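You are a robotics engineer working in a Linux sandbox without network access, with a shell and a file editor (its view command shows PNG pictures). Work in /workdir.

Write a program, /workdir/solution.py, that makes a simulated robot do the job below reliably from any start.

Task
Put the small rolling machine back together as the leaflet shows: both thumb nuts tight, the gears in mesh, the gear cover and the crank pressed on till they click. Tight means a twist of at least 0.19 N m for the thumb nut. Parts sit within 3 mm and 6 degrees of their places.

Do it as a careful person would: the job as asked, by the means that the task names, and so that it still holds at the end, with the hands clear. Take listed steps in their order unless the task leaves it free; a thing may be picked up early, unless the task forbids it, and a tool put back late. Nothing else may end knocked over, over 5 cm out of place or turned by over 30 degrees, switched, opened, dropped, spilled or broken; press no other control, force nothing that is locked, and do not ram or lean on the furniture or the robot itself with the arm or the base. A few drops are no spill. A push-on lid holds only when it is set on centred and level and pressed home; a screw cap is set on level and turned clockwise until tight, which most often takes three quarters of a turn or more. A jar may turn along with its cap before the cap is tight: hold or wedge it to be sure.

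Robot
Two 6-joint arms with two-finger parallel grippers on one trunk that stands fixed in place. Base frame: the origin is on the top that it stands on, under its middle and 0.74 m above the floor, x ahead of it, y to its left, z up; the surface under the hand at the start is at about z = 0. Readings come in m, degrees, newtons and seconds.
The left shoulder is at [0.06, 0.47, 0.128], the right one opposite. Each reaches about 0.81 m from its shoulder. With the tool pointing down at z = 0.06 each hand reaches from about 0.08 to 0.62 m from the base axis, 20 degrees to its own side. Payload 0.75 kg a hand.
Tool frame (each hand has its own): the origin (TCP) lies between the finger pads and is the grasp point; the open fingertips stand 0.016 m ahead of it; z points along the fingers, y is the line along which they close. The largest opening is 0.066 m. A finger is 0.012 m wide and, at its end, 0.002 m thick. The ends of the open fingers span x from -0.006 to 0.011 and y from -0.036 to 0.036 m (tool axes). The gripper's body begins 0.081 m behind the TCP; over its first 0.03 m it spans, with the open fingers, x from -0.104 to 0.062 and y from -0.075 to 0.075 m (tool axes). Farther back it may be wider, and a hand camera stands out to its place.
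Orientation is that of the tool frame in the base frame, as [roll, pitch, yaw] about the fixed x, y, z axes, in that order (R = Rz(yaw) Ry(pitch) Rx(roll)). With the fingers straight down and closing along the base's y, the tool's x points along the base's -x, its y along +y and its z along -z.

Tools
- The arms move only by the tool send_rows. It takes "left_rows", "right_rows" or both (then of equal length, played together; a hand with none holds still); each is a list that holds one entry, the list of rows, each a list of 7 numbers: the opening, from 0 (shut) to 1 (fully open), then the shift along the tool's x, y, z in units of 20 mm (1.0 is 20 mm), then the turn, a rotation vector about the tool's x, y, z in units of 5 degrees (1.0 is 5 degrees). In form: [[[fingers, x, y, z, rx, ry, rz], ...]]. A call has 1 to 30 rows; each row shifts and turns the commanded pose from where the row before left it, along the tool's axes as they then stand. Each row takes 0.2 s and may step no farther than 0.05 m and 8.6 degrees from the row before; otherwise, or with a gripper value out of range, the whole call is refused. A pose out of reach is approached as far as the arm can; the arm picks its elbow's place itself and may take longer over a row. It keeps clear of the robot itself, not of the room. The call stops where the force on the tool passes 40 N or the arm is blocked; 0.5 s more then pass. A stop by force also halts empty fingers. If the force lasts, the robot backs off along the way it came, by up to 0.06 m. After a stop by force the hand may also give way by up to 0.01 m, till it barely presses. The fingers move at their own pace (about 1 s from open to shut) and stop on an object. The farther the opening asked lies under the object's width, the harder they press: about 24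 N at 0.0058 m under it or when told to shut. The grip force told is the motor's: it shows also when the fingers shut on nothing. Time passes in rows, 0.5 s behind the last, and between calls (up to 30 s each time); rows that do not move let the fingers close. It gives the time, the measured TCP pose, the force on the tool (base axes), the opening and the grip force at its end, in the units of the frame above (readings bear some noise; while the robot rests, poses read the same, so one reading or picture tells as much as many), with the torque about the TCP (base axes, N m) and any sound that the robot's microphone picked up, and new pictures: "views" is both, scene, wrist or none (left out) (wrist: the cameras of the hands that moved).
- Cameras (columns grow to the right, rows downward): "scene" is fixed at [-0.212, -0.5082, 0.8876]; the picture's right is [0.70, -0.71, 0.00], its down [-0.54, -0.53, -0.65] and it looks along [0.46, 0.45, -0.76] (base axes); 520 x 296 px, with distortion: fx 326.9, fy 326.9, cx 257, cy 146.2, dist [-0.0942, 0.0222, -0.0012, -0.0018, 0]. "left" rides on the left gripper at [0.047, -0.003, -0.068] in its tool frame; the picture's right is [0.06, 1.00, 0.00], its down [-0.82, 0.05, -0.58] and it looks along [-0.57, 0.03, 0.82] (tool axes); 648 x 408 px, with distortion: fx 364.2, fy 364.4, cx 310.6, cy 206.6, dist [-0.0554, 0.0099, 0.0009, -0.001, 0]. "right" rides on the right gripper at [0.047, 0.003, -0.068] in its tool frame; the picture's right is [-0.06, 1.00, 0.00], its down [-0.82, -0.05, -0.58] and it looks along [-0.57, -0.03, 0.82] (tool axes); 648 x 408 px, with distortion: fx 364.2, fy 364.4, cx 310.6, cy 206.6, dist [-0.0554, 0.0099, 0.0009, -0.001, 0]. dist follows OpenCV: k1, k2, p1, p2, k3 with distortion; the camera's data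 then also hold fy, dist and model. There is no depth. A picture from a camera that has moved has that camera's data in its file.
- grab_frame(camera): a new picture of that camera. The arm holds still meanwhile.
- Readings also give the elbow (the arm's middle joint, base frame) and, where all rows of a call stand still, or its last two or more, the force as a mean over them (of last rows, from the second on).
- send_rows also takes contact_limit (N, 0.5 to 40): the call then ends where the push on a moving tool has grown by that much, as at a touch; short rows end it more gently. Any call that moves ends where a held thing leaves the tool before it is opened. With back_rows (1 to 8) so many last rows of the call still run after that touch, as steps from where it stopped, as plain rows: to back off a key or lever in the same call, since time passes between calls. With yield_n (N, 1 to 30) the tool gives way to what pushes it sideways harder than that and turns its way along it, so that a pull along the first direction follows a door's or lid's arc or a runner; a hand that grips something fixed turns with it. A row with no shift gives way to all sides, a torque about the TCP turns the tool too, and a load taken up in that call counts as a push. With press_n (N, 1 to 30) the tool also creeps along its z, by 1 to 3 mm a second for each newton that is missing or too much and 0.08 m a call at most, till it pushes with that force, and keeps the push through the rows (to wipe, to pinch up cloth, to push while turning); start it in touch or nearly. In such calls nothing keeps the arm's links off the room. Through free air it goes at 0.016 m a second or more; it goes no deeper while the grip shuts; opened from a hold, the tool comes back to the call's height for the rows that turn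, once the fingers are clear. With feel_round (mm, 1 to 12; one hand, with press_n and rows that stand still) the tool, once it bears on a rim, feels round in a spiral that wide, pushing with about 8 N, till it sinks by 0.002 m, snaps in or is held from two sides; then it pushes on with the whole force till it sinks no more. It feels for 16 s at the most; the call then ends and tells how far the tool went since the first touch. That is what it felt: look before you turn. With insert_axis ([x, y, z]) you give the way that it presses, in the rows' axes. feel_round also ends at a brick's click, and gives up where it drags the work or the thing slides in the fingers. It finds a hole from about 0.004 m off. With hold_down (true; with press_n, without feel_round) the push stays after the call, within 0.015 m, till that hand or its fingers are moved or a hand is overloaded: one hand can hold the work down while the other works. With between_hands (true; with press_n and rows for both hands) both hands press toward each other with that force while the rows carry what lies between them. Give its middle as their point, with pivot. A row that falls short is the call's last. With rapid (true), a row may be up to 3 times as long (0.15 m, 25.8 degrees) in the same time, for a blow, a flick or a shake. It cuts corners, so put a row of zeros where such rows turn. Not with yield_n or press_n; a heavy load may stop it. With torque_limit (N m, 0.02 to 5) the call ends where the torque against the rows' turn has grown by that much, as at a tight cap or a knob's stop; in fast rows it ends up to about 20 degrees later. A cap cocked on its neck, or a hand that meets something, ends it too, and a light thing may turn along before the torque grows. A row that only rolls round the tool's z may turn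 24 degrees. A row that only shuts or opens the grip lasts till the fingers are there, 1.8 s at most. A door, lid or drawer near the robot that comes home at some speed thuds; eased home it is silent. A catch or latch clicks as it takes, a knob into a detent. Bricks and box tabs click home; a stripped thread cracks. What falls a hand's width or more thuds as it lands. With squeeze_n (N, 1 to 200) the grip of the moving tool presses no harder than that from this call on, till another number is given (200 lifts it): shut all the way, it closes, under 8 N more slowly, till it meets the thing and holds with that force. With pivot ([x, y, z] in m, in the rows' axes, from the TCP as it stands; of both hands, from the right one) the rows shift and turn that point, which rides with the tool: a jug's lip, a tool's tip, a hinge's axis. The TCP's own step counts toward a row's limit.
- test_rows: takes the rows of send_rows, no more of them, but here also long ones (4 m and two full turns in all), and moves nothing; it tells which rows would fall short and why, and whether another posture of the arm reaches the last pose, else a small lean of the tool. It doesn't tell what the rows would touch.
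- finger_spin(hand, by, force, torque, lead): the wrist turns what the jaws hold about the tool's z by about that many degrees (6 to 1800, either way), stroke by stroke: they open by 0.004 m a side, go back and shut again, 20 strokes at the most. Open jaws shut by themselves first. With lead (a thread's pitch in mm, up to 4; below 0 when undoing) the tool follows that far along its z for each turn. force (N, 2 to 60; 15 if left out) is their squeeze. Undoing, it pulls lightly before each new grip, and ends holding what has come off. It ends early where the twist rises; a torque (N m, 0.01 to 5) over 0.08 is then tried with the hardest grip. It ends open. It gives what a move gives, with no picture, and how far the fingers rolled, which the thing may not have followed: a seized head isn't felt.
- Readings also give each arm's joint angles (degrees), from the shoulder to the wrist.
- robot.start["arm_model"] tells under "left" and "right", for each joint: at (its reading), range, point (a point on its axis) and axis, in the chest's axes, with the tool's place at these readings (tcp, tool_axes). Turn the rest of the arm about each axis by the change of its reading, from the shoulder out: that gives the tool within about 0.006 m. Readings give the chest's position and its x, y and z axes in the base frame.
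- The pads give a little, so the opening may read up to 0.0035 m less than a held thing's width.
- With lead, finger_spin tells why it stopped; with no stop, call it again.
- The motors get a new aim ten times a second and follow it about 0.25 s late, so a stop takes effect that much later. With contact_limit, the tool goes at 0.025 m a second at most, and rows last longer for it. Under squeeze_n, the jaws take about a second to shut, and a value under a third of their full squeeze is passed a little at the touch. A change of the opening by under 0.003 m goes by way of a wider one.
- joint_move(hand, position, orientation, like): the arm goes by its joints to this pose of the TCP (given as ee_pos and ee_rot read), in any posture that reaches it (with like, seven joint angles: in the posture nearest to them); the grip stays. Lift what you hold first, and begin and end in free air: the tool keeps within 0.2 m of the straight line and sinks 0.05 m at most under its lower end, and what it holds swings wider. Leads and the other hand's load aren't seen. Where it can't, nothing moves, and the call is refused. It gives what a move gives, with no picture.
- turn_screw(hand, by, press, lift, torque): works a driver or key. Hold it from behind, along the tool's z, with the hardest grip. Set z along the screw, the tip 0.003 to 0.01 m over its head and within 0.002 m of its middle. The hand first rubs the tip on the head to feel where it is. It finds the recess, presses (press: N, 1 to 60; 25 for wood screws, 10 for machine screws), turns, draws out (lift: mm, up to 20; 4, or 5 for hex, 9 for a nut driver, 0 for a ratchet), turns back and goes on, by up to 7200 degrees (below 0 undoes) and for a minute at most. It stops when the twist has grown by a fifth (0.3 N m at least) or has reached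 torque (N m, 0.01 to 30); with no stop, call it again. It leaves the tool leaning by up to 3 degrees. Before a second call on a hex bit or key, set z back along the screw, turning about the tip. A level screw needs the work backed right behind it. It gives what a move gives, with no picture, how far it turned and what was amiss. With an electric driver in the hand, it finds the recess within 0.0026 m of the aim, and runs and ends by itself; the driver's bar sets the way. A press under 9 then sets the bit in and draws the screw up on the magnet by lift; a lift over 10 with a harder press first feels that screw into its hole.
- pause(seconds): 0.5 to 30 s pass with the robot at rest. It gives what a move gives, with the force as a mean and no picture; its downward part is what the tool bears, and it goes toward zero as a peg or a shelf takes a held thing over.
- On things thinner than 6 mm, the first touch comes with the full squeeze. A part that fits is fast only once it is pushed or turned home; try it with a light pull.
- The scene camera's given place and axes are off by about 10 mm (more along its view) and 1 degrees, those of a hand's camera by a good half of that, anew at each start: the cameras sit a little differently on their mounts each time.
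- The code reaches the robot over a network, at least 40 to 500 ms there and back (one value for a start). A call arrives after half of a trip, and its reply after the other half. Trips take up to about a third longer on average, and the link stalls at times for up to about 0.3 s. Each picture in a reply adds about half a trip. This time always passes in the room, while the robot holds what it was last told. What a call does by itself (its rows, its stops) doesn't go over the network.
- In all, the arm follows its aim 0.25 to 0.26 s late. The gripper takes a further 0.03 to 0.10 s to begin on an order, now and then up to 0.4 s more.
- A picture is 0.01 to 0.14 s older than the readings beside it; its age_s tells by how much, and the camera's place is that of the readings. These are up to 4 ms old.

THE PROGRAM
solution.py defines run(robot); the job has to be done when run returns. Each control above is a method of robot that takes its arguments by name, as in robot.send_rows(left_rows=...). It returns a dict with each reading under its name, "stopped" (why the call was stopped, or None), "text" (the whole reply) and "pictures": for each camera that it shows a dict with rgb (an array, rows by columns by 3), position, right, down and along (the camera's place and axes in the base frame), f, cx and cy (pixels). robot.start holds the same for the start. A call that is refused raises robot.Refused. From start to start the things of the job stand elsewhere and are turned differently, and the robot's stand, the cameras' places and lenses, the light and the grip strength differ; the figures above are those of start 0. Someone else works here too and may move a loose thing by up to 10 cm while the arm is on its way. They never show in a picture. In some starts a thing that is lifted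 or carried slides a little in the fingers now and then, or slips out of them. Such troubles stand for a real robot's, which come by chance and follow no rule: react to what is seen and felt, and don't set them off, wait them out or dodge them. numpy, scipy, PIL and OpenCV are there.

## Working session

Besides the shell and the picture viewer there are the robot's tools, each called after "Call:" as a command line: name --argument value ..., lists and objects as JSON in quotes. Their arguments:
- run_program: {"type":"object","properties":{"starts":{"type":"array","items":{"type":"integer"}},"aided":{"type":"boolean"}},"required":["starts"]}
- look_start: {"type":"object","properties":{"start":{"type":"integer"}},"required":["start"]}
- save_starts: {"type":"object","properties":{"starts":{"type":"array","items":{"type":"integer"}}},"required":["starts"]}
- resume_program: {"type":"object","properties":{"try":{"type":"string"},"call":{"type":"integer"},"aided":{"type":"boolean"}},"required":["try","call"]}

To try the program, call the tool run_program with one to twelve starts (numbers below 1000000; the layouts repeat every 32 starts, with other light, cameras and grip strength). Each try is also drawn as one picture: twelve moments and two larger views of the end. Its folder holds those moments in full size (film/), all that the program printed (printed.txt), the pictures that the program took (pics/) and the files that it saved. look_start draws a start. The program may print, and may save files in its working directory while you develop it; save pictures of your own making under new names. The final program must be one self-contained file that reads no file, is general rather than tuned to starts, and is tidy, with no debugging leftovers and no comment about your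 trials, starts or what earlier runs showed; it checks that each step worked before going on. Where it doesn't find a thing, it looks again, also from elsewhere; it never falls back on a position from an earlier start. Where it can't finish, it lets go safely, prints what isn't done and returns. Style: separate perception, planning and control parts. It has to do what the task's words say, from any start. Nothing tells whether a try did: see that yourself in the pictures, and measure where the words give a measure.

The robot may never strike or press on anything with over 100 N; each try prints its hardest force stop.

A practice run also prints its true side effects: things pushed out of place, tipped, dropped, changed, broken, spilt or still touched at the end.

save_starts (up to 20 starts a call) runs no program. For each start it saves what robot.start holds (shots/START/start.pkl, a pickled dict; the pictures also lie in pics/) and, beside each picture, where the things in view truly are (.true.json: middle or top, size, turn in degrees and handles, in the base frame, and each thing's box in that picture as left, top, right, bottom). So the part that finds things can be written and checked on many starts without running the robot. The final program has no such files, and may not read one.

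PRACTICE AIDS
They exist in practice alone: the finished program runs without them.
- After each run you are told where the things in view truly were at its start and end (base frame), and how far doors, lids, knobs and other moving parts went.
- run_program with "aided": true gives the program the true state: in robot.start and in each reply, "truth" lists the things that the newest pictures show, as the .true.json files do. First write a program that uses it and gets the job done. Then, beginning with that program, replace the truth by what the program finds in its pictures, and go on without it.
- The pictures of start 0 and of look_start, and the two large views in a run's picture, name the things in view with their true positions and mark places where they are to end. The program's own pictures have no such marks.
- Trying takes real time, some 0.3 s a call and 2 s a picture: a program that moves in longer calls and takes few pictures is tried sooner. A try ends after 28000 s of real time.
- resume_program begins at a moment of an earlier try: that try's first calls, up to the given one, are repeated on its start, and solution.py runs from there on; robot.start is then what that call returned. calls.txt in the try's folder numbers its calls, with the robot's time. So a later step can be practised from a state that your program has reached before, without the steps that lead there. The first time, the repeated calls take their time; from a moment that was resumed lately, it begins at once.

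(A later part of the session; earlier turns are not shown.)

```bash
cd /workdir && cat src/i_arm.py
```

```text
# ---------------------------------------------------------------------------
# Control: one arm
# ---------------------------------------------------------------------------

FULL_OPENING = 0.066


class Dropped(Exception):
    """A part has left the fingers."""

    def __init__(self, part):
        super().__init__("the %s slipped out of the fingers" % part.shape.name)
        self.part = part


class Arm:
    """Moves an arm by its joints, allowing for their friction, and takes its pictures."""

    PLAY = np.array([0.35, 0.48, 0.41, 0.16, 0.12, 0.33]) * DEG
    STILL = np.array([0.1, 0.1, 0.13, 0.1, 0.1, 0.15]) * DEG

    def __init__(self, robot, side):
        self.robot, self.side = robot, side
        shoulder = np.add(robot.start["chest position"], robot.start["arm_model"][side]["point"][1])
        self.chain = Chain(side, shoulder)
        self.read(robot.start)
        self.mount = inv(self.chain.forward(self.q)) @ Picture(robot.start["pictures"][side]).pose
        self.aim, self.aim_known, self.drift, self.grip = self.q, False, np.zeros(6), 1.0
        self.load, self.pinch, self.last_picture, self.latched = None, None, None, False

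    def read(self, reply):
        self.reply = reply
        R = Rotation.from_euler("xyz", reply[self.side + "_ee_rot"], degrees=True).as_matrix()
        rough = np.delete(reply[self.side + "_joint angles"], 2) * DEG
        q = self.chain.inverse(pose(R, reply[self.side + "_ee_pos"]))
        self.q = q if q is not None and np.abs(q - rough).max() < DEG else rough
        self.opening = reply[self.side + "_opening"]
        self.force = np.array(reply[self.side + "_contact_force"])
        self.torque = np.array(reply[self.side + "_wrist_torque"])

    @property
    def tool(self):
        return self.chain.true_pose(self.q)

    @property
    def held(self):
        """The load where it is now."""
        return Thing(self.load.shape, self.tool @ self.load.pose)

    @property
    def bears(self):
        """Whether the hand or its load presses on something below."""
        return self.force[2] > 9

    def bias(self, q):
        """How far a joint's aim must lie from it to bear the arm's weight."""
        upper, _, hand = self.chain.levers(q)
        prior = [0, -0.68 - 0.5 * upper - 0.4 * hand, -0.47 - 0.7 * upper + 0.6 * hand, 0, 0.2 * upper - hand, 0]
        return np.array(prior) * DEG + self.drift

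    def take_aim(self, aim):
        """Give the arm an aim outright, so that the rows go on from a known one; tells whether it took it."""
        T = self.chain.forward(aim)
        angles = Rotation.from_matrix(T[:3, :3]).as_euler("xyz", degrees=True)
        try:
            self.read(self.robot.joint_move(hand=self.side, position=T[:3, 3].tolist(), orientation=angles.tolist(),
                                            like=list(self.reply[self.side + "_joint angles"])))
        except self.robot.Refused:
            return False
        self.aim, self.aim_known, self.drift = aim, True, np.zeros(6)
        return True

    def draw_in(self):
        """Take a first aim, a little up and with the elbow well bent."""
        here = self.chain.forward(self.q)
        for back in (0.0, 0.03, 0.06, 0.09, 0.12):
            inward = unit((self.chain.shoulder - here[:3, 3]) * [1, 1, 0])
            aim = self.chain.inverse(pose(p=0.025 * Z + back * inward) @ here)
            if aim is not None and aim[2] > 45 * DEG and self.take_aim(aim):
                return

    def rows_along(self, aims, pace):
        rows, last = [], self.aim
        for q in aims:
            n = 1
            while True:
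                poses = [self.chain.forward(last + (q - last) * i / n) for i in range(n + 1)]
                steps = np.array([untwist(inv(A) @ B) for A, B in zip(poses, poses[1:])])
                excess = max(norm(steps[:, :3]).max() / pace, norm(steps[:, 3:]).max() / (8.3 * DEG))
                if excess <= 1:
                    break
                n = max(n + 1, int(n * excess))
            for i, step in enumerate(steps):
                row = np.r_[self.grip, step[:3] / 0.02, step[3:] / (5 * DEG)]
                rows.append((row.tolist(), last + (q - last) * (i + 1) / n))
            last = q
        return rows

    def send(self, aims, pace=0.04, **options):
        """Send the joints through these aims; tells why the arm stopped, if it did."""
        rows = self.rows_along(aims, pace)
        for first in range(0, len(rows), 30):
            batch = rows[first:first + 30]
            self.read(self.robot.send_rows(**{self.side + "_rows": [[row for row, _ in batch]]}, **options))
            stopped = self.reply["stopped"] or ("out of reach" if "out of reach" in self.reply["text"] else None)
            self.aim, self.aim_known = (self.q, False) if stopped else (batch[-1][1], self.aim_known)
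            for sound in re.findall(r"\b(?:snap|click|pop)\b", self.reply["text"]):
                self.latched = sound != "pop"
            if self.load and self.opening < 0.4 * self.pinch.width * MM:
                part, self.load = self.held, None
                raise Dropped(part)
            if stopped:
                return stopped
        return None

    def follow(self, path, free=True, **options):
        """Go through joint readings, with the aim ahead of each joint by its friction."""
        aims, last, sense = [], self.q, np.zeros(6)
        for q in path:
            moves = np.abs(q - last) > self.STILL
            sense = np.where(moves, np.sign(q - last), sense)
            aims.append(q + self.bias(q) + sense * self.PLAY)
            last = np.where(moves, q, last)
        stopped = self.send(aims + aims[-1:], **options)
        if free and not stopped:
            lead = self.aim - self.q - self.bias(self.q)
            expected = np.where(sense != 0, sense * self.PLAY, np.clip(lead, -self.PLAY, self.PLAY))
            self.drift = np.clip(self.drift + 0.55 * (lead - expected), -2.5 * DEG, 2.5 * DEG)
        return stopped

    def joints_for(self, T):
        q = self.chain.joints_for(T)
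        if q is None:
            raise Trouble("a pose is out of reach")
        return q

    def move(self, T, pace=0.012, **options):
        """Move the tool straight to a pose."""
        A = self.tool
        n = int(max(norm(T[:3, 3] - A[:3, 3]) / (0.8 * pace), norm(untwist(inv(A) @ T)[3:]) / (6 * DEG))) + 1
        return self.follow([self.joints_for(blend(A, T, (i + 1) / n)) for i in range(n)], **options)

    def settle(self, T, across=0.9 * MM, up=1.0 * MM, turn=0.6 * DEG, point=(0, 0, 0), tries=6, free=True):
        """Repeat a move until a point of the tool is near enough; the demand eases with each try."""
        for n in range(tries):
            miss, ease = apply(T, point) - apply(self.tool, point), 1 + 0.12 * n
            near = norm(miss[:2]) < across * ease and abs(miss[2]) < up * ease
            if near and norm(untwist(inv(T) @ self.tool)[3:]) < turn * ease or self.bears and miss[2] < 0:
                break
            self.follow([self.joints_for(T)], free)

    def set_fingers(self, opening, **options):
        self.grip = float(np.clip(opening / FULL_OPENING, 0, 1))
        self.send([self.aim] * 2, **options)

    def let_go(self):
        """Open the fingers a little; gives the load as it was left."""
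        part, self.load = self.held, None
        self.set_fingers(self.opening + RELEASE)
        return part

    def see_load(self, picture, others=(), fresh=False):
        """Find how the load sits in the fingers now."""
        shape, place = self.load.shape, self.load.pose
        axis = place[:3, 2 if abs(place[1, 2]) < 0.7 else 0]
        closing = unit(Y - axis[1] * axis)
        pinch = inv(place) @ pose(np.c_[np.cross(closing, axis), closing, axis], PAD)
        turn = 3 if shape in (GEAR, CRANK) else 0.5
        if shape is WIPER:
            picture.uncover(apply(self.held.pose, shape.corners[shape.corners[:, 2] > 0]))
        tight = (1, 0.3, 1, 0.4, 0.7, turn) if fresh else (0.4, 0.1, 0.5, 0.1, 0.2, turn / 3)
        fit = track(picture, shape, self.tool @ place, spread_about(pinch, *tight),
                    spread_about(pinch, 2, 0.3, 3, 0.4, 3, turn), others)
        if fit.support > 0.45:
            self.load.pose = inv(self.tool) @ fit.pose
        return fit.support > 0.45

    def picture(self):
        self.send([self.aim], views="wrist")
        picture = self.last_picture = Picture(self.reply["pictures"][self.side])
        picture.pose, picture.joints = self.tool @ self.mount, self.q
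        picture.mask_fingers(self.mount, self.opening)
        return picture

    def preview(self, q):
        """The last picture's frame, moved to where the camera stands at these joints."""
        picture = copy.copy(self.last_picture)
        picture.pose = self.chain.true_pose(q) @ self.mount
        return picture
```

```bash
cd /workdir && cat src/d_vision.py | sed -n 1,260p
```

```text
# ---------------------------------------------------------------------------
# Perception: fitting a shape to a picture
# ---------------------------------------------------------------------------

LINEAR = ((np.arange(256) / 255) ** 2.2).astype(np.float32)


def sample(image, pixels):
    pixels = np.ascontiguousarray(pixels, np.float32)
    return cv2.remap(image, pixels, None, cv2.INTER_LINEAR, borderMode=cv2.BORDER_REPLICATE)


def edge_channels(gx, gy, weight):
    """Edge directions from colour gradients: two channels regardless of sign, two with it."""
    def total(image):
        return image[..., 0] + image[..., 1] + image[..., 2]
    xx, yy = total(gx * gx), total(gy * gy)
    plain, signed = weight / (xx + yy + 20.0 ** 2), weight / np.sqrt(3 * (xx + yy + 40.0 ** 2))
    return np.dstack([(xx - yy) * plain, 2 * total(gx * gy) * plain, total(gx) * signed, total(gy) * signed])


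def balanced(light):
    """A picture with the exposure and the colour cast taken out, by the table that fills much of it."""
    colours = light[::4, ::4].reshape(-1, 3) + 1e-3
    level = max(np.percentile(colours[:, 1], 65), 0.01)
    casts, cast = np.log(colours[:, ::2] / colours[:, 1:2]) - TABLE_TINT, np.zeros(2)
    for _ in range(2):
        table = np.all(np.abs(casts - cast) < 0.35, 1) & (colours[:, 1] > 0.3 * level)
        cast = np.median(casts[table], 0) if table.mean() > 0.15 else cast
    return light * np.float32(0.25 / level * np.exp([-cast[0], 0, -cast[1]]))


class Picture:
    """A picture in linear light with its lens, and where the camera stood."""

    def __init__(self, data):
        self.rgb = np.asarray(data["rgb"], np.uint8)
        self.light = balanced(cv2.GaussianBlur(LINEAR[self.rgb], (0, 0), 0.6))
        self.size = np.array(self.rgb.shape[1::-1])
        self.focal = np.array([data["f"], data.get("fy", data["f"])])
        self.centre = np.array([data["cx"], data["cy"]])
        self.lens = np.array(data.get("dist", np.zeros(5)), float)
        u, _, v = np.linalg.svd(np.c_[data["right"], data["down"], data["along"]])
        self.pose = pose(u @ v, data["position"])
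        self.free = np.zeros(self.rgb.shape[:2], np.float32)
        self.free[3:-3, 3:-3] = 1
        self.joints = None

    def project(self, points):
        """Pixels of points in the camera's frame."""
        depth = np.maximum(points[..., 2], 0.004)
        x, y = points[..., 0] / depth, points[..., 1] / depth
        r = np.minimum(x * x + y * y, 2)
        k1, k2, p1, p2, k3 = self.lens
        bent = np.stack([x * k + 2 * p1 * x * y + p2 * (r + 2 * x * x),
                         y * k + 2 * p2 * x * y + p1 * (r + 2 * y * y)], -1)
        return bent * self.focal + self.centre

    def pixels(self, points):
        """Pixels of points in the base frame."""
        return self.project(apply(inv(self.pose), points))

    def shows(self, points):
        local = apply(inv(self.pose), np.atleast_2d(points))
        return (sample(self.free, self.project(local)[None])[0] > 0.99) & (local[:, 2] > 0.5 * norm(local))

    def mask_fingers(self, mount, opening):
        outline = np.array([[30, 70, -36], [30, 14, -36], [15.9, 17.4, -20], [8.9, 2.1, 15.5], [8.7, 0, 16],
                            [-1.2, 0, 16], [-25.5, 6.7, -50.3]]) * MM + opening / 2 * Y
        covered = np.zeros(self.free.shape, np.uint8)
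        for side in (1, -1):
            pixels = self.project(apply(inv(mount), outline * [1, side, 1]))
            border = self.centre[0] + side * 2000
            polygon = np.vstack([pixels, [[pixels[-1, 0], 900], [border, 900], [border, pixels[0, 1]]]])
            cv2.fillPoly(covered, [np.clip(polygon, -3000, 3000).astype(np.int32)], 1)
        self.free[cv2.dilate(covered, np.ones((7, 7), np.uint8)) > 0] = 0

    def uncover(self, points):
        """Take the fingers' mask off round points that lie in front of the fingers."""
        hull = cv2.convexHull(np.rint(self.pixels(points)).astype(np.int32))
        inside = cv2.fillConvexPoly(np.zeros(self.free.shape, np.uint8), hull, 1)
        self.free[3:-3, 3:-3] = np.maximum(self.free, cv2.dilate(inside, np.ones((15, 15), np.uint8)))[3:-3, 3:-3]

    @cached_property
    def colours(self):
        """Where the picture shows bare wood, blue and black."""
        red, green, blue = cv2.split(cv2.GaussianBlur(self.light, (0, 0), 1.0) + 1e-3)
        red, blue = np.log(red / green), np.log(blue / green)
        masks = {"wood": (blue > -1.7) & (blue < -0.4) & (red > -0.25) & (red < 0.5) & (green > 0.03),
                 "blue": (blue > 0.45) & (blue - red > 1.0), "black": (green < 0.07) & (blue > -0.7) & (blue < 0.45)}
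        return {name: mask & (self.free > 0) for name, mask in masks.items()}

    def look_up(self, mask, points):
        """For a sheet of points: 1 where they fall on a mask, and 1 where they are in view."""
        local = apply(inv(self.pose), points).astype(np.float32)
        pixels, ahead = self.project(local), local[..., 2] > 0.5 * norm(local)
        return sample(np.float32(mask), pixels) * ahead, sample(self.free, pixels) * ahead

    @lru_cache(6)
    def edge_map(self, blur):
        if blur:
            return cv2.GaussianBlur(self.edge_map(0), (0, 0), blur) * np.float32(np.hypot(1, blur / 1.5))
        tone = np.sqrt(self.light) * 255
        return edge_channels(cv2.Sobel(tone, -1, 1, 0) / 4, cv2.Sobel(tone, -1, 0, 1) / 4, self.free)

    def find_edges(self, pixels, normals, signs, reach):
        """How far along its normal each pixel is from the likeliest edge, and that edge's strength."""
        half = np.ceil(reach.max()) + 2
        steps = np.arange(-half - 1, half + 1.1, 0.5)
        along = normals[:, ::-1] * [1, -1]
        line = pixels[:, None] + steps[None, :, None] * normals[:, None]
        light = sum(sample(self.light, line + k * along[:, None]) for k in (-1, 0, 1)) / 3
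        tone = np.sqrt(light) * 255
        change, steps = tone[:, 4:] - tone[:, :-4], steps[2:-2]
        strength = norm(change) * (change.sum(2) * signs[:, None] >= 0)
        peaks = np.zeros_like(strength)
        peaks[:, 1:-1] = strength[:, 1:-1] * (strength[:, 1:-1] >= np.maximum(strength[:, :-2], strength[:, 2:]))
        liking = np.minimum(peaks, 50 + 0.1 * peaks) * np.exp(-(steps / reach[:, None]) ** 2)
        liking *= np.abs(steps) <= reach[:, None] + 0.25
        rows, best = np.arange(len(pixels)), liking.argmax(1)
        slope = norm(light[:, 4:] - light[:, :-4])
        near = np.clip(best[:, None] + np.arange(-2, 3), 1, len(steps) - 2)
        top = near[rows, slope[rows[:, None], near].argmax(1)]
        a, b, c = slope[rows, top - 1], slope[rows, top], slope[rows, top + 1]
        offset = steps[top] + 0.5 * np.clip(0.5 * (a - c) / np.minimum(a - 2 * b + c, -1e-9), -1, 1)
        return offset, peaks[rows, best] * (liking[rows, best] > 0)


@dataclass
class Fit:
    pose: np.ndarray        # of the thing, in the base frame
    information: np.ndarray  # what the edges tell of a twist in the thing's frame
    spread: np.ndarray      # root of the twist's covariance afterwards
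    support: float          # share of the edge points in view that lie on an edge
    count: int              # edge points in view
    evidence: float = 0.0   # length of outline that lies on an edge, less the length that does not


def spread_about(pivot, *values):
    """Root of a twist's covariance: so many mm along, and degrees about, axes through a pivot."""
    T = pivot if np.ndim(pivot) == 2 else pose(p=pivot)
    R, p = T[:3, :3], T[:3, 3]
    return np.block([[R, np.cross(p, R.T).T], [np.zeros((3, 3)), R]]) * sigmas(*values)


def visible_edges(picture, shape, T, others):
    eye = picture.pose[:3, 3]
    own_eye = apply(inv(T), eye)
    points, tangents, signs = shape.edges(own_eye)
    seen = ~shape.hides(points, own_eye, -0.35 * MM)
    for other in others:
        seen &= ~other.hides(apply(T, points), eye)
    return points[seen], tangents[seen], signs[seen]


def linearise(picture, T, points, tangents):
    """Pixels, edge normals, and how a twist of the thing moves each pixel along its normal."""
    to_camera = inv(picture.pose) @ T
    pixels = picture.project(apply(to_camera, points))
    moves = np.stack([picture.project(apply(to_camera, points + 1e-5 * e)) - pixels for e in (X, Y, Z)], 1) / 1e-5
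    along = unit(np.einsum("nk,nkc->nc", tangents, moves))
    normals = along[:, ::-1] * [-1, 1]
    slopes = np.einsum("nkc,nc->nk", moves, normals)
    return pixels, normals, np.hstack([slopes, np.cross(points, slopes)])


def search(picture, shape, T, spread, others):
    """The best pose within the spread, by annealing a cloud of poses on the edge map."""
    rng = np.random.default_rng(0)
    points, tangents, signs = visible_edges(picture, shape, T, others)
    near = norm((picture.pixels(apply(T, points)) - picture.centre) / picture.size) < 0.8
    chosen = rng.permutation(np.flatnonzero(near))[:220]
    if len(chosen) < 8:
        return np.zeros(spread.shape[1])
    points, tangents, signs = points[chosen], tangents[chosen], signs[chosen]
    _, normals, J = linearise(picture, T, points, tangents)
    J = J @ spread
    wobble = np.sqrt(np.mean((J * J).sum(1)))
    if wobble < 0.7:
        return np.zeros(spread.shape[1])
    nx, ny = normals.T
    plain = signs == 0
    wanted = np.c_[(nx * nx - ny * ny) * plain, 2 * nx * ny * plain, nx * signs, ny * signs].astype(np.float32)
    to_camera = inv(picture.pose) @ T

    def scores(cloud, blur):
        twists = cloud @ spread.T
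        R = (to_camera[:3, :3] @ Rotation.from_rotvec(twists[:, 3:]).as_matrix()).astype(np.float32)
        moved = points.astype(np.float32) @ R.transpose(0, 2, 1)
        moved += apply(to_camera, twists[:, :3])[:, None].astype(np.float32)
        found = np.einsum("snc,nc->sn", sample(picture.edge_map(blur), picture.project(moved)), wanted)
        return np.minimum(found, 0.9).mean(1) - 0.003 * (cloud * cloud).sum(1)

    blurs = [b for b in (8, 4, 2) if b < wobble / 2] + [1, 1]
    cloud = rng.normal(size=(3000 if wobble > 4 else 800, spread.shape[1])) * 1.2
    cloud[0] = 0
    for blur in blurs:
        root = np.linalg.cholesky(np.linalg.inv(np.eye(J.shape[1]) + J.T @ J / len(J) / (0.6 * blur) ** 2))
        for keep in (40, 15):
            elite = cloud[np.argsort(-scores(cloud, blur))[:keep]]
            cloud = np.vstack([elite, np.repeat(elite, 400 // keep, 0)])
            cloud[keep:] += rng.normal(size=cloud[keep:].shape) @ root.T * rng.uniform(0.2, 1, (len(cloud) - keep, 1))
    return cloud[np.argmax(scores(cloud, 1))]


def locate(picture, shape, guess, spread, others=()):
    """Fit a shape to a picture, from a guess of its pose and the spread of that guess."""
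    k = spread.shape[1]
    z = search(picture, shape, guess, spread, others)
    for reach in (3.0, 2.0, 1.5, 1.5):
        T = guess @ twist(spread @ z)
        points, tangents, signs = visible_edges(picture, shape, T, others)
        seen = picture.shows(apply(T, points)) if len(points) else np.zeros(0, bool)
        if seen.sum() < 8:
            return Fit(guess, np.zeros((6, 6)), spread, 0.0, int(seen.sum()))
        pixels, normals, J = linearise(picture, T, points[seen], tangents[seen])
        offset, strength = picture.find_edges(pixels, normals, signs[seen], np.full(len(pixels), reach))
        share = np.clip(cKDTree(pixels).query(pixels, 2)[0][:, 1] / 1.5, 0.05, 1)
        trust = share * strength ** 2 / (strength ** 2 + 14.0 ** 2) / 0.45 ** 2
        A, step = J @ spread, np.zeros(k)
        for _ in range(5):
            miss = offset - A @ step
            weight = trust / (1 + (miss / (0.35 * reach)) ** 2) ** 2
            H = A.T @ (A * weight[:, None]) + np.eye(k)
            step = np.linalg.solve(H, A.T @ (weight * offset) - z)
        z = z + step
    hits = (np.abs(miss) < 0.9) * np.minimum(strength / 16, 1)
    after = spread @ np.linalg.cholesky(np.linalg.inv(H))
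    return Fit(guess @ twist(spread @ z), J.T @ (J * weight[:, None]), after, share @ hits / share.sum(), len(pixels),
               share @ (1.5 * hits - 0.5))


def track(picture, shape, guess, tight, wide, others=()):
    """Fit a shape that has most likely stayed where it was, but may have moved."""
    best = locate(picture, shape, guess, tight, others)
    for _ in range(3):
        moved = locate(picture, shape, best.pose, wide, others)
        if moved.evidence < best.evidence + 0.08 * abs(best.evidence) + 3:
            break
        best = moved
    return best


def doubt_left(picture, thing, spread, point, others):
    """How far sideways a point of a thing would still be in doubt after a fit, and from how many edge points."""
    points, tangents, _ = visible_edges(picture, thing.shape, thing.pose, others)
    seen = picture.shows(apply(thing.pose, points)) if len(points) else []
    if np.sum(seen) >= 8:
        A = linearise(picture, thing.pose, points[seen], tangents[seen])[2] @ spread / 1.5
        spread = spread @ np.linalg.cholesky(np.linalg.inv(A.T @ A + np.eye(A.shape[1])))
    return np.linalg.norm((spread[:3].T + np.cross(spread[3:].T, point))[:, :2]), np.sum(seen)


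# ---------------------------------------------------------------------------
# Perception: calibrating a hand's camera and its arm
# ---------------------------------------------------------------------------
```

```bash
cd /workdir && cat src/e_scan.py src/f_bench.py; cat tools/ld.py tools/mont.py tools/t_lost.py
```

```text
# ---------------------------------------------------------------------------
# Perception: finding things anywhere on the table
# ---------------------------------------------------------------------------

def sheet_of(xs, ys):
    """A grid of points on the table."""
    return np.stack(np.meshgrid(xs, ys, [0.0], indexing="ij"), -1)[:, :, 0]


class Overhead:
    """A picture's edges as they would lie on level planes, to slide outlines over."""

    CELL, LAYER, HALF, MARGIN = 1.5 * MM, 4 * MM, 190, 80

    def __init__(self, picture):
        self.picture = picture
        eye, along = picture.pose[:3, 3], picture.pose[:3, 2]
        self.grid = sheet_of(*(eye + 0.8 * eye[2] * along)[:2, None] + np.arange(-self.HALF, self.HALF) * self.CELL)
        wood, seen = (cv2.blur(image, (101, 101)) for image in picture.look_up(picture.colours["wood"], self.grid))
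        self.on_table = wood > 0.2 * seen + 0.02
        self.tone = cv2.GaussianBlur(np.sqrt(picture.light) * 255, (0, 0), 0.5)

    @lru_cache(10)
    def layer(self, level):
        points = apply(inv(self.picture.pose), self.grid + level * self.LAYER * Z).astype(np.float32)
        pixels = self.picture.project(points)
        free = cv2.erode(sample(self.picture.free, pixels), np.ones((3, 3))) > 0.99
        tone = sample(self.tone, pixels)
        gy, gx = cv2.Sobel(tone, -1, 1, 0) / 4, cv2.Sobel(tone, -1, 0, 1) / 4
        return edge_channels(gx, gy, 1.0), free

    @lru_cache(100)
    def answer(self, level, sector, signed):
        """How well each cell fits an edge whose normal lies in a sector of 15 degrees, in hundredths."""
        channels, free = self.layer(level)
        angle, first = (sector * 15 * DEG, 2) if signed else (sector * 30 * DEG, 0)
        fit = np.float32(np.cos(angle)) * channels[..., first] + np.float32(np.sin(angle)) * channels[..., first + 1]
        fit = cv2.blur(cv2.dilate(100 * fit * np.abs(fit), np.ones((3, 3))), (2, 2), anchor=(0, 0))
        return np.pad(np.where(free, fit, 25).astype(np.int16), self.MARGIN)

    def candidates(self, shape, rest, most):
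        """(score, pose) where the outline of a thing that rests like this fits best."""
        points, normals, signs = outline(shape, rest)
        middle = (points.min(0) + points.max(0)) / 2 * [1, 1, 0]
        period = shape.period if lean_of(rest) < DEG else 2 * np.pi
        n = int(period * norm((points - middle)[:, :2]).max() / (4 * MM)) + 1
        size = 2 * self.HALF
        best, turns = np.full((size, size), -9999, np.int16), np.zeros((size, size))
        for yaw in np.arange(n) * period / n:
            cells = np.rint((points - middle) @ rot(-yaw * Z) / [self.CELL, self.CELL, self.LAYER]).astype(int)
            sectors = np.rint((normals + yaw) / (15 * DEG)).astype(int) % np.where(signs, 24, 12)
            total = np.zeros((size, size), np.int16)
            for (i, j, level), sector, sign in zip(cells + [self.MARGIN, self.MARGIN, 0], sectors, signs):
                total += self.answer(level, sector, sign != 0)[i:i + size, j:j + size]
            turns[total > best] = yaw
            best = np.maximum(best, total)
        best, found = best * self.on_table, []
        for _ in range(most):
            i, j = np.unravel_index(best.argmax(), best.shape)
            found.append((best[i, j] / len(points) / 100, upright(self.grid[i, j], turns[i, j]) @ pose(p=-middle) @ rest))
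            best[max(i - 10, 0):i + 11, max(j - 10, 0):j + 11] = 0
        return found


def outline(shape, rest, most=64):
    """Points, directions of the normals and signs of the level edges that a resting thing shows from above."""
    eye = apply(inv(rest), 5 * Z)
    points, tangents, signs = shape.edges(eye)
    hidden = sum(shape.hides(points, apply(inv(rest), [np.cos(a), np.sin(a), 2]), -0.35 * MM) for a in range(6))
    hidden[len(shape.facing(eye).points):] = 0
    keep = np.flatnonzero((np.abs(tangents @ rest[2, :3]) < 0.3) & (hidden < 2))
    keep = keep[np.unique(np.linspace(0, len(keep) - 1, most).astype(int))]
    tangents = tangents[keep] @ rest[:3, :3].T
    return apply(rest, points[keep]), np.arctan2(-tangents[:, 0], tangents[:, 1]), signs[keep]


def silhouette(picture, things):
    """The pixels that these things cover."""
    inside = np.zeros(picture.free.shape, np.uint8)
    for thing in things:
        for solid in thing.shape.solid_corners:
            corners = apply(inv(picture.pose) @ thing.pose, solid)
            if np.all(corners[:, 2] > 0.3 * norm(corners)):
                cv2.fillConvexPoly(inside, cv2.convexHull(np.rint(picture.project(corners)).astype(np.int32)), 1)
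    return inside


def stands_free(picture, thing, known):
    """Whether a thing is mostly in view, with bare wood or known things round it."""
    if picture.shows(apply(thing.pose, thing.shape.points)).mean() < 0.6:
        return False
    gap = cv2.distanceTransform(1 - silhouette(picture, [thing]), cv2.DIST_L2, 3)
    gap *= norm(thing.middle - picture.pose[:3, 3]) / picture.focal[0]
    band = (gap > 4 * MM) & (gap < 12 * MM) & (silhouette(picture, known) == 0)
    return picture.colours["wood"][band].sum() >= 0.35 * picture.free[band].sum()


def has_its_tint(picture, thing):
    if thing.shape not in TINTS:
        return True
    inside = silhouette(picture, [thing]) * picture.free > 0
    red, green, blue = np.median(picture.light[inside], 0) + 1e-3 if inside.any() else np.ones(3)
    tint = np.array(TINTS[thing.shape])
    return np.all(np.abs(np.log([red / green, blue / green, green / 0.25]) - tint) < [0.4, 0.5, 1.0] + 0.4 * np.abs(tint))


def is_new(thing, known):
    """Whether a thing takes other room than the known things do."""
    skin = thing.skin[::3]
    return all(np.mean(other.distance(skin) < 1.5 * MM) < 0.5 for other in known)


def on_top(thing, way, known):
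    """A thing raised along a way until it is out of the known things; None if that is far."""
    sight, skin = way / way[2], thing.skin[::3]
    known = [other for other in known if other.distance(skin).min() < 0.03]
    for height in np.arange(0, 0.045, 2 * MM):
        if all(np.mean(other.distance(skin + height * sight) < -MM) < 0.03 for other in known):
            return Thing(thing.shape, pose(p=height * sight) @ thing.pose)
    return None


def rest_spread(shape, T, across, up=1.5, lean=0.4, turn=3):
    """The spread of a resting thing whose place is known to so many mm."""
    thing = Thing(shape, T)
    turn = 0 if shape.period == 0 and lean_of(T) < DEG else 8 if shape is GEAR else turn
    return spread_about(inv(T) @ pose(p=[*thing.middle[:2], thing.heights[0]]), across, across, up, lean, lean, turn)


def loose_spread(thing, eye):
    """The spread of a thing whose outline was matched as if on the table; it may lie on another, or lean on it."""
    sight = unit(eye - thing.middle)
    across = unit(np.cross(sight, X))
    pivot = inv(thing.pose) @ pose(np.c_[across, np.cross(sight, across), sight], thing.middle)
    turn = 3 + 4 * MM / thing.shape.size / DEG
    return spread_about(pivot, 2.5, 2.5, 9, turn + 3, turn + 3, turn)


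def sightings(overhead, shape, rest, spread_of, known=(), least=0.62):
    """Fits of the things of one shape that a picture seems to show, apart from known things."""
    picture, fits = overhead.picture, []
    for score, T in overhead.candidates(shape, rest, 3 if shape.corners.max() > 0.03 else 6):
        near = [other for other in known if other.distance(T[:3, 3]) < 0.25]
        thing = on_top(Thing(shape, T), picture.pose[:3, 3] - T[:3, 3], near) if score > 0.3 else None
        if thing is None or not stands_free(picture, thing, near):
            continue
        fit = locate(picture, shape, thing.pose, spread_of(thing), near)
        thing.pose = fit.pose
        if fit.support > least and is_new(thing, near) and has_its_tint(picture, thing):
            fits.append(fit)
    return fits


class Search:
    """Gathers the sightings of the parts as they are laid out from many pictures and weighs them."""

    SURE, LIKELY = 0.55, 0.12

    def __init__(self):
        self.hunches = []

    def add(self, picture):
        overhead, sure = Overhead(picture), self.found(self.SURE)
        for shape in self.missing(self.SURE):
            for fit in sightings(overhead, shape, laid_out(shape), lambda thing: rest_spread(shape, thing.pose, 2.5), sure):
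                thing, merit = Thing(shape, flat(fit.pose) @ laid_out(shape)), fit.support - 0.6
                if abs((fit.pose - thing.pose)[2, 3]) < 6 * MM:
                    self.hunches.append((thing, merit, merit / norm(thing.middle - picture.pose[:3, 3]) ** 2))

    def found(self, least=LIKELY):
        """The things that were seen well enough, no two in one place and no more than there are."""
        def total(thing):
            return sum(merit for other, merit, _ in self.hunches
                       if other.shape is thing.shape and norm(other.middle - thing.middle) < 15 * MM)

        chosen = []
        for thing, _, quality in sorted(self.hunches, key=lambda hunch: (-round(total(hunch[0]), 6), -hunch[2])):
            room = sum(other.shape is thing.shape for other in chosen) < LOOSE[thing.shape]
            if room and total(thing) >= least and all(other.distance(thing.middle) > 5 * MM for other in chosen):
                chosen.append(thing)
        return chosen

    def missing(self, least=LIKELY):
        shapes = [thing.shape for thing in self.found(least)]
        return [shape for shape, count in LOOSE.items() if shapes.count(shape) < count]


def column_map(pictures, shape, grid, known=()):
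    """For each cell of a grid, how much of the column over it has the colour of a wiper or a tube."""
    hits, seen = 0, 3
    for picture in pictures:
        alike = silhouette(picture, [thing for thing in known if thing.shape in (shape, MAST, FOOT)])
        mask = picture.colours["blue" if shape is WIPER else "black"] & (cv2.dilate(alike, np.ones((7, 7))) == 0)
        for z in (0.035, 0.06, 0.085, 0.108):
            hit, shown = picture.look_up(mask, grid + z * Z)
            hits, seen = hits + hit, seen + shown
    return hits / seen


def standing(pictures, shape, near, known):
    """Poses in which a wiper or a tube may stand on end within 0.2 m of a place."""
    if shape in (WIPER, TUBE):
        grid = sheet_of(*near[:2, None] + np.arange(-80, 81) * 2.5 * MM)
        columns = cv2.blur(column_map(pictures, shape, grid, known), (2, 2))
        for _ in range(2):
            place = grid.reshape(-1, 3)[columns.argmax()]
            if columns.max() > 0.2:
                yield from (upright(place, yaw) for yaw in np.arange(0, shape.period or 1, 30 * DEG))
            columns *= norm(grid - place) > 18 * MM


def turned(thing):
    """Poses in which a thing rests at the same place, but another way up or round."""
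    centre, heading = thing.shape.skin.mean(0), yaw_to(thing.pose[:, 2])
    for rest in resting(thing.shape):
        for yaw in np.arange(0, 2 * np.pi if lean_of(rest) > DEG else thing.shape.period or 1, 30 * DEG):
            T = upright((0, 0, 0), heading + yaw) @ rest
            yield pose(p=(apply(thing.pose, centre) - apply(T, centre)) * [1, 1, 0]) @ T


def resting_fits(picture, shape, guesses, known):
    """Fits of a thing that rests level, on the table or on a known thing, at about these poses."""
    things = [on_top(Thing(shape, T), Z, known) for T in guesses]
    return [locate(picture, shape, thing.pose, rest_spread(shape, thing.pose, 5, 2, 1.5, 10), known)
            for thing in things if thing]


def hunches(picture, shape, known):
    """Fits of what in a picture may be a lost thing, which can lie any way up."""
    overhead, eye = Overhead(picture), picture.pose[:3, 3]
    fits = [fit for rest in resting(shape)
            for fit in sightings(overhead, shape, rest, lambda thing: loose_spread(thing, eye), known, 0.4)]
    ends = resting_fits(picture, shape, standing([picture], shape, overhead.grid.mean((0, 1)), known), known)
    return fits + [fit for fit in ends if fit.support > 0.4 and is_new(Thing(shape, fit.pose), known)]


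def identify(pictures, thing, known):
    """(support, pose) of what fits all the pictures best, at about the place of a hunch."""
    shape, known = thing.shape, [other for other in known if other.distance(thing.middle) < 0.3]
    slack = spread_about(shape.bounds.mean(0), 0.7, 0.7, 0.7, 0.7, 0.7, 0.7)

    def confirm(fit):
        chain = [fit]
        for picture in pictures * 2:
            spread = np.linalg.cholesky(4 * chain[-1].spread @ chain[-1].spread.T + slack @ slack.T)
            chain.append(locate(picture, shape, chain[-1].pose, spread, known))
        seen = [fit for fit in chain[-len(pictures):] if fit.count > 15]
        found = Thing(shape, chain[-1].pose)
        if len(seen) < 2 or not is_new(found, known) or found.heights[0] < -7 * MM:
            return -np.inf, 0, fit.pose
        return sum(fit.evidence for fit in seen), np.mean([fit.support for fit in seen]), seen[-1].pose

    def best_of(fits, most):
        return [confirm(fit) for fit in sorted(fits, key=lambda fit: -fit.evidence)[:most]]

    results = [(-np.inf, 0, thing.pose)]
    for picture in pictures:
        results += best_of([fit for fit in hunches(picture, shape, known)
                            if norm(Thing(shape, fit.pose).middle - thing.middle) < 0.03 + shape.size / 2], 3)
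    guesses = list(turned(Thing(shape, max(results, key=lambda result: result[0])[2])))
    guesses += standing(pictures, shape, thing.middle, known)
    for picture in pictures:
        results += best_of(resting_fits(picture, shape, guesses, known), 3)
    return max(results, key=lambda result: result[0])[1:]


def rack_guesses(pictures, racked):
    """Likely poses of the rack, from where blue wipers and black tubes stand."""
    cell, margin = 3 * MM, 30
    grid = sheet_of(np.arange(-0.1, 0.65, cell), np.arange(-0.3, 0.7, cell))
    columns = {shape: np.pad(cv2.dilate(column_map(pictures, shape, grid), np.ones((3, 3))), margin)
               for shape in (WIPER, TUBE)}
    guesses = []
    for yaw in np.arange(0, 360, 2) * DEG:
        total = 0
        for shape, place in racked:
            if shape in columns:
                i, j = np.rint(rot(yaw * Z) @ place * MM / cell).astype(int)[:2] + margin
                total = total + columns[shape][i:i + grid.shape[0], j:j + grid.shape[1]] * (1 + (shape is WIPER))
        guesses.append((np.max(total), upright(grid.reshape(-1, 3)[np.argmax(total)], yaw)))
    chosen = []
    for _, T in sorted(guesses, key=lambda guess: -guess[0]):
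        if all(abs(wrap(yaw_of(T) - yaw_of(other))) > 20 * DEG for other in chosen):
            chosen.append(T)
    return chosen[:3]


class TableMap:
    """Where the pictures have shown bare table, and what follows for wall, leaflets and clutter."""

    CELL = 4 * MM
    XS, YS = np.arange(-0.2, 0.8, CELL), np.arange(-0.8, 0.8, CELL)
    NEAREST_LEAFLET, NEAREST_WALL = 0.41, 0.57

    def __init__(self):
        self.grid = sheet_of(self.XS, self.YS)
        self.wood, self.seen = np.zeros((2,) + self.grid.shape[:2])

    def add(self, picture, things):
        wood, seen = picture.look_up(picture.colours["wood"], self.grid)
        eye = picture.pose[:3, 3]
        seen *= norm(self.grid - eye) < 0.52
        cells = seen > 0
        for thing in things:
            seen[cells] *= ~thing.hides(self.grid[cells], eye)
        self.wood += wood * seen
        self.seen += seen

    def covered(self, things, margin):
        """The cells under things or within a margin of them."""
        image = np.zeros(self.wood.shape, np.uint8)
        for thing in things:
            cells = (apply(thing.pose, thing.shape.corners)[:, 1::-1] - [self.YS[0], self.XS[0]]) / self.CELL
            cv2.fillConvexPoly(image, cv2.convexHull(np.rint(cells).astype(np.int32)), 1)
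        return cv2.distanceTransform(1 - image, cv2.DIST_L2, 3) * self.CELL <= margin

    def clear(self, things):
        """Count the places of these things as table: they are allowed for as things."""
        cells = self.covered(things, 16 * MM)
        self.wood[cells] = self.seen[cells] = 1

    @property
    def bare(self):
        return self.wood > 0.4 * self.seen + 0.3

    def wall(self):
        """How far to the left the table is known to reach."""
        bare = cv2.morphologyEx(self.bare.astype(np.uint8), cv2.MORPH_OPEN, np.ones((5, 5)))
        rows = bare[(self.XS > 0.15) & (self.XS < 0.6)].sum(0) >= 15
        return max(self.NEAREST_WALL, self.YS[rows].max(initial=0))

    def leaflet_front(self):
        """For each y, the x at which a leaflet may begin."""
        bare = cv2.morphologyEx(self.bare.astype(np.uint8), cv2.MORPH_OPEN, np.ones((5, 5)))
        bare[self.XS < self.NEAREST_LEAFLET] = 1
        blocked = cv2.dilate(bare, np.ones((12, 1)), anchor=(0, 0)) == 0
        blocked[-1] = True
        return self.XS[blocked.argmax(0)]

    def obstacles(self):
        """Points on the leaning leaflets, and over whatever else is not bare table."""
        front = self.leaflet_front()
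        foot = np.c_[cv2.erode(front[None], np.ones((1, 3)))[0], self.YS, 0 * front][::3]
        leaflets = [foot + z * np.array([LEAFLET_LEAN, 0, 1]) for z in np.linspace(0, LEAFLET_HEIGHT, 15)]
        strange = cv2.erode(((self.seen > 0.5) & ~self.bare).astype(np.uint8), np.ones((2, 2))) > 0
        strange &= (self.XS[:, None] < front - 0.01) & (self.XS[:, None] > 0.0) & (self.YS < -0.25)
        low = self.grid[::2, ::2][strange[::2, ::2]]
        far = sheet_of(np.arange(0.17, 0.45, 0.025), np.arange(-0.8, -0.42, 0.025)).reshape(-1, 3)
        return np.vstack(leaflets + [low + z * Z for z in (0.015, 0.04)] + [far + z * Z for z in (0.07, 0.115)])

    def room(self, things):
        """A function that tells how much bare table there is round the places under points."""
        free = (self.bare & ~self.covered(things, 0)).astype(np.uint8)
        room = cv2.distanceTransform(cv2.morphologyEx(free, cv2.MORPH_CLOSE, np.ones((2, 2))), cv2.DIST_L2, 3)
        return lambda points: self.CELL * sample(room, (points[..., 1::-1] - [self.YS[0], self.XS[0]]) / self.CELL)


class Bench:
    """What is known of the table and the things on it."""

    FOG = 0.185

    def __init__(self, shoulders):
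        self.fixtures = [Thing(MAST, np.eye(4))] + [Thing(FOOT, shift(x, y)) for x, y, _ in shoulders]
        self.parts, self.machine, self.rack = [], None, None
        self.table = TableMap()
        self.floor = self.FOG
        self.read_map()

    def read_map(self):
        self.table.clear(self.things())
        self.wall, self.clutter = self.table.wall(), self.table.obstacles()

    def things(self, *skip):
        return [thing for thing in self.fixtures + self.parts + [self.machine, self.rack] if thing and thing not in skip]

    def near(self, thing):
        """The things that may hide this one."""
        return [other for other in self.things(thing) if other.distance(thing.middle) < 0.15]

    def points(self, *skip):
        return np.vstack([self.clutter] + [thing.skin for thing in self.things(*skip)])
import glob,pickle,sys,time,json
exec(''.join(open(f).read() for f in sorted(glob.glob('/workdir/src/*.py'))))
exec(open('/workdir/x/pk.py').read())
def say(*a): pass
def true_pose(t): return upright([*t['centre'][:2],t['foot_top_z'][0]],t['yaw']*DEG)@shift(-.0327*(t['name']=='crank'))
np.set_printoptions(precision=2,suppress=True,linewidth=200)
def six(D): return np.r_[D[:3,3]/MM,rotvec(D[:3,:3])/DEG]
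def pic(s):
    p=Picture(s['data']|(dict(rgb=cv2.imdecode(s['jpg'],1)) if 'jpg' in s else {}));p.pose=s['pose'];p.joints=s['q'];p.mask_fingers(inv(s['tool'])@s['pose'],s['opening']);return p
def draw(p,items,sc=3,half=None,centre=None,others=(),gain=1):
    im=cv2.resize(np.clip(p.rgb[:,:,::-1].astype(float)*gain,0,255).astype(np.uint8),None,fx=sc,fy=sc,interpolation=cv2.INTER_CUBIC);allp=[]
    for k,(sh,T,*o) in enumerate(items):
        pts=visible_edges(p,sh,T,o[0] if o else others)[0]
        if not len(pts): continue
        u=p.pixels(apply(T,pts));ok=p.shows(apply(T,pts));allp.append(u[ok])
        for a in u[ok]: cv2.circle(im,tuple(((a+.5)*sc*8-4).astype(int)),8,[(0,0,255),(0,255,0),(255,0,255),(0,255,255)][k%4],-1,cv2.LINE_AA,3)
    if half:
        c=np.array(centre) if centre is not None else (np.vstack(allp).mean(0) if sum(map(len,allp)) else p.centre);c=(c*sc).astype(int);h=int(half*sc)
        im=np.pad(im,((h,h),(h,h),(0,0)))[c[1]:c[1]+2*h,c[0]:c[0]+2*h]
    return im
def sheet(ims,cols,out):
    h=max(i.shape[0] for i in ims);w=max(i.shape[1] for i in ims);ims=[np.pad(i,((0,h-i.shape[0]),(0,w-i.shape[1]),(0,0))) for i in ims]
    while len(ims)%cols: ims.append(ims[0]*0)
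    cv2.imwrite(out,np.vstack([np.hstack(ims[i:i+cols]) for i in range(0,len(ims),cols)]))
def label(im,t): im=np.ascontiguousarray(im);cv2.putText(im,t,(3,13),0,.45,(0,255,255),1);return im
def dims(build,x0,pics,T0,sig=(2,2,.2,.1,.1,.01),psig=.7,cam=(.4,.4,.4,.1,.1,.1)):
    x=np.array(x0,float);n=len(x);m=len(pics);g=np.zeros(6);c=np.zeros((m,6))
    P=np.r_[np.broadcast_to(psig,n),sigmas(*sig),np.tile(sigmas(*cam),m)]
    f=[locate(p,build(*x),T0,np.diag(sigmas(*sig))) for p in pics];T0=max(f,key=lambda a:a.support*min(a.count,60)).pose
    for it,reach in enumerate((5,4,3,3,2,2,2,1.5,1.5)):
        H=np.diag(P**-2.);b=-np.r_[x-x0,g,c.ravel()]/P**2;sh=build(*x);res=[]
        for i,p in enumerate(pics):
            T=T0@twist(g+c[i]);eye=apply(inv(T),p.pose[:3,3]);pts,tan,sg=sh.edges(eye);ok=~sh.hides(pts,eye,-.35*MM)&p.shows(apply(T,pts))
            if ok.sum()<5: continue
            u,nr,J=linearise(p,T,pts[ok],tan[ok]);off,st=p.find_edges(u,nr,sg[ok],np.full(len(u),float(reach)));A=np.zeros((len(u),len(P)))
            for k in range(n):
                for e in(1e-3,-1e-3):
                    p2=build(*(x+np.eye(n)[k]*e)).edges(eye)[0]
                    if len(p2)==len(pts): A[:,k]=(J[:,:3]*(p2-pts)[ok]).sum(1)/e;break
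            A[:,n:n+6]=J;A[:,n+6+6*i:n+12+6*i]=J;w=st**2/(st**2+14**2)/.3**2/(1+(off/(.5*reach))**2)**2
            H+=A.T@(A*w[:,None]);b+=A.T@(w*off);res.append(np.mean((abs(off)<.9)*np.minimum(st/16,1)))
        d=np.linalg.solve(H,b);x=x+d[:n];g=g+d[n:n+6];c=c+d[n+6:].reshape(m,6)
    print('x',x,'sd',np.sqrt(np.diag(np.linalg.inv(H)))[:n],'sup',np.array(res),'pose',six(T0@twist(g)))
    return build(*x),[T0@twist(g+c[i]) for i in range(m)]

def truths(S):
    T=[]
    for s in S:
        for t in s['truth']:
            if 'centre' in t and not any(u['name']==t['name'] and norm(np.subtract(u['centre'],t['centre']))<.005 for u in T): T.append(t)
    tr={}
    for t in T: tr.setdefault(t['name'],[]).append(upright([*t['centre'][:2],t['foot_top_z'][0]],t['yaw']*DEG)@shift(-.0327*(t['name']=='crank')))
    return tr
import sys,cv2,numpy as np
out=sys.argv[1];cols=int(sys.argv[2]);sc=float(sys.argv[3]);fs=sys.argv[4:]
ims=[]
for f in fs:
    im=cv2.imread(f); im=cv2.resize(im,None,fx=sc,fy=sc,interpolation=cv2.INTER_CUBIC if sc>1 else cv2.INTER_AREA)
    cv2.putText(im,f[-32:],(3,12),0,0.4,(0,255,255),1); ims.append(im)
h=max(i.shape[0] for i in ims);w=max(i.shape[1] for i in ims)
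rows=(len(ims)+cols-1)//cols
M=np.zeros((rows*h,cols*w,3),np.uint8)
for k,i in enumerate(ims): M[k//cols*h:k//cols*h+i.shape[0],k%cols*w:k%cols*w+i.shape[1]]=i
cv2.imwrite(out,M)
exec(open('/workdir/tools/ld.py').read())
cv2.setNumThreads(1)
C=pickle.load(open('v/fell.pkl','rb'));ST={}
def known_for(d,t,g):
    if d not in ST: ST[d]=load(sorted(glob.glob('runs/%s/state_*.gz'%d),key=lambda s:int(s.split('_')[-1][:-3]))[0])[0].bench
    b=ST[d];tr=[u for s in g for u in s['truth'] if 'centre' in u]
    return b.fixtures+[b.machine,b.rack]+[p for p in b.parts if any(u['name']==p.shape.name and norm(u['centre']-p.middle)<.012 and norm(u['centre']-np.array(t['centre']))>.005 for u in tr)],tr
FR={}
def frame(d):
    if d not in FR:
        S=[s for s in pickle.load(open('runs/%s/shots.pkl'%d,'rb'))][:30];tr=truths(S);a=[];b=[]
        for p in ST[d].parts+[ST[d].machine]:
            for T in tr.get(p.shape.name,[]):
                if norm((T-p.pose)[:2,3])<.02: a.append(T[:2,3]);b.append(p.pose[:2,3])
        FR[d]=level_fit(np.array(a),np.array(b))
    return FR[d]
def tilt_err(shape,T,t):
    l=lean_of(T)/DEG;e=abs(l-t['tilt'])
    return min(e,abs(180-l-t['tilt'])) if shape in (TUBE,WIPER,GEAR,PLATE) else e
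if __name__=='__main__':
  ims=[];ok=0
  idx=list(map(int,sys.argv[1:])) or range(len(C))
  for i in idx:
    d,t,g=C[i];shape=SHAPES[t['name']];known,tr=known_for(d,t,g);P=[pic(s) for s in g[:3]];c=apply(frame(d),t['centre']);tr=[u|dict(centre=apply(frame(d),u['centre'])) for u in tr];t0=time.time()
    H=[hunches(p,shape,known) for p in P];mid=lambda f:Thing(shape,f.pose).middle
    def ray(f,p): v=unit(mid(f)-p.pose[:3,3]);w=c-p.pose[:3,3];return norm(w-v*(v@w))
    good=[[f for f in h if ray(f,p)<.02] for h,p in zip(H,P)]
    false=[f for h,p in zip(H,P) for f in h if ray(f,p)>=.02 and not any(u['name']==t['name'] and norm(u['centre']-mid(f))<.03 for u in tr)]
    gg=good[2] or sum(good,[]);sup,T=identify(P[:3],Thing(shape,max(gg,key=lambda f:f.support).pose),known) if gg else (0,None)
    false=sorted(false,key=lambda f:-f.support);fs=[(lambda s,T:s*(norm(Thing(shape,T).middle-c)>.01))(*identify(P[:3],Thing(shape,f.pose),known)) for f in false[:1]]
    r='' if T is None else 'sup %.2f err %s tilt %.0f/%.0f'%(sup,((Thing(shape,T).middle-c)/MM).round(1),lean_of(T)/DEG,t['tilt'])
    fine=T is not None and norm(Thing(shape,T).middle-c)<.008 and tilt_err(shape,T,t)<5 and sup>.6;ok+=fine
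    print(i,'ok ' if fine else 'BAD',t['name'][:8],[('%.2f'%max(f.support for f in h) if h else '-') for h in good],r,'false',len(false),['%.2f>%.2f'%(f.support,s) for f,s in zip(false,fs)][:4],'%.0fs'%(time.time()-t0),flush=True)
    if len(sys.argv)>1:
      for p in P[:2]:
        h=max(norm(np.diff(shape.bounds,axis=0))[0]*.65,.025)*364/norm(p.pose[:3,3]-c)
        ims.append(label(cv2.resize(draw(p,[(shape,T)] if T is not None else [],max(1,int(150/h)+1),h,p.pixels(c),known),(300,300),interpolation=cv2.INTER_AREA),str(i)))
  print(ok,'of',len(idx))
  if ims: sheet(ims,6,'v/a.png')
```

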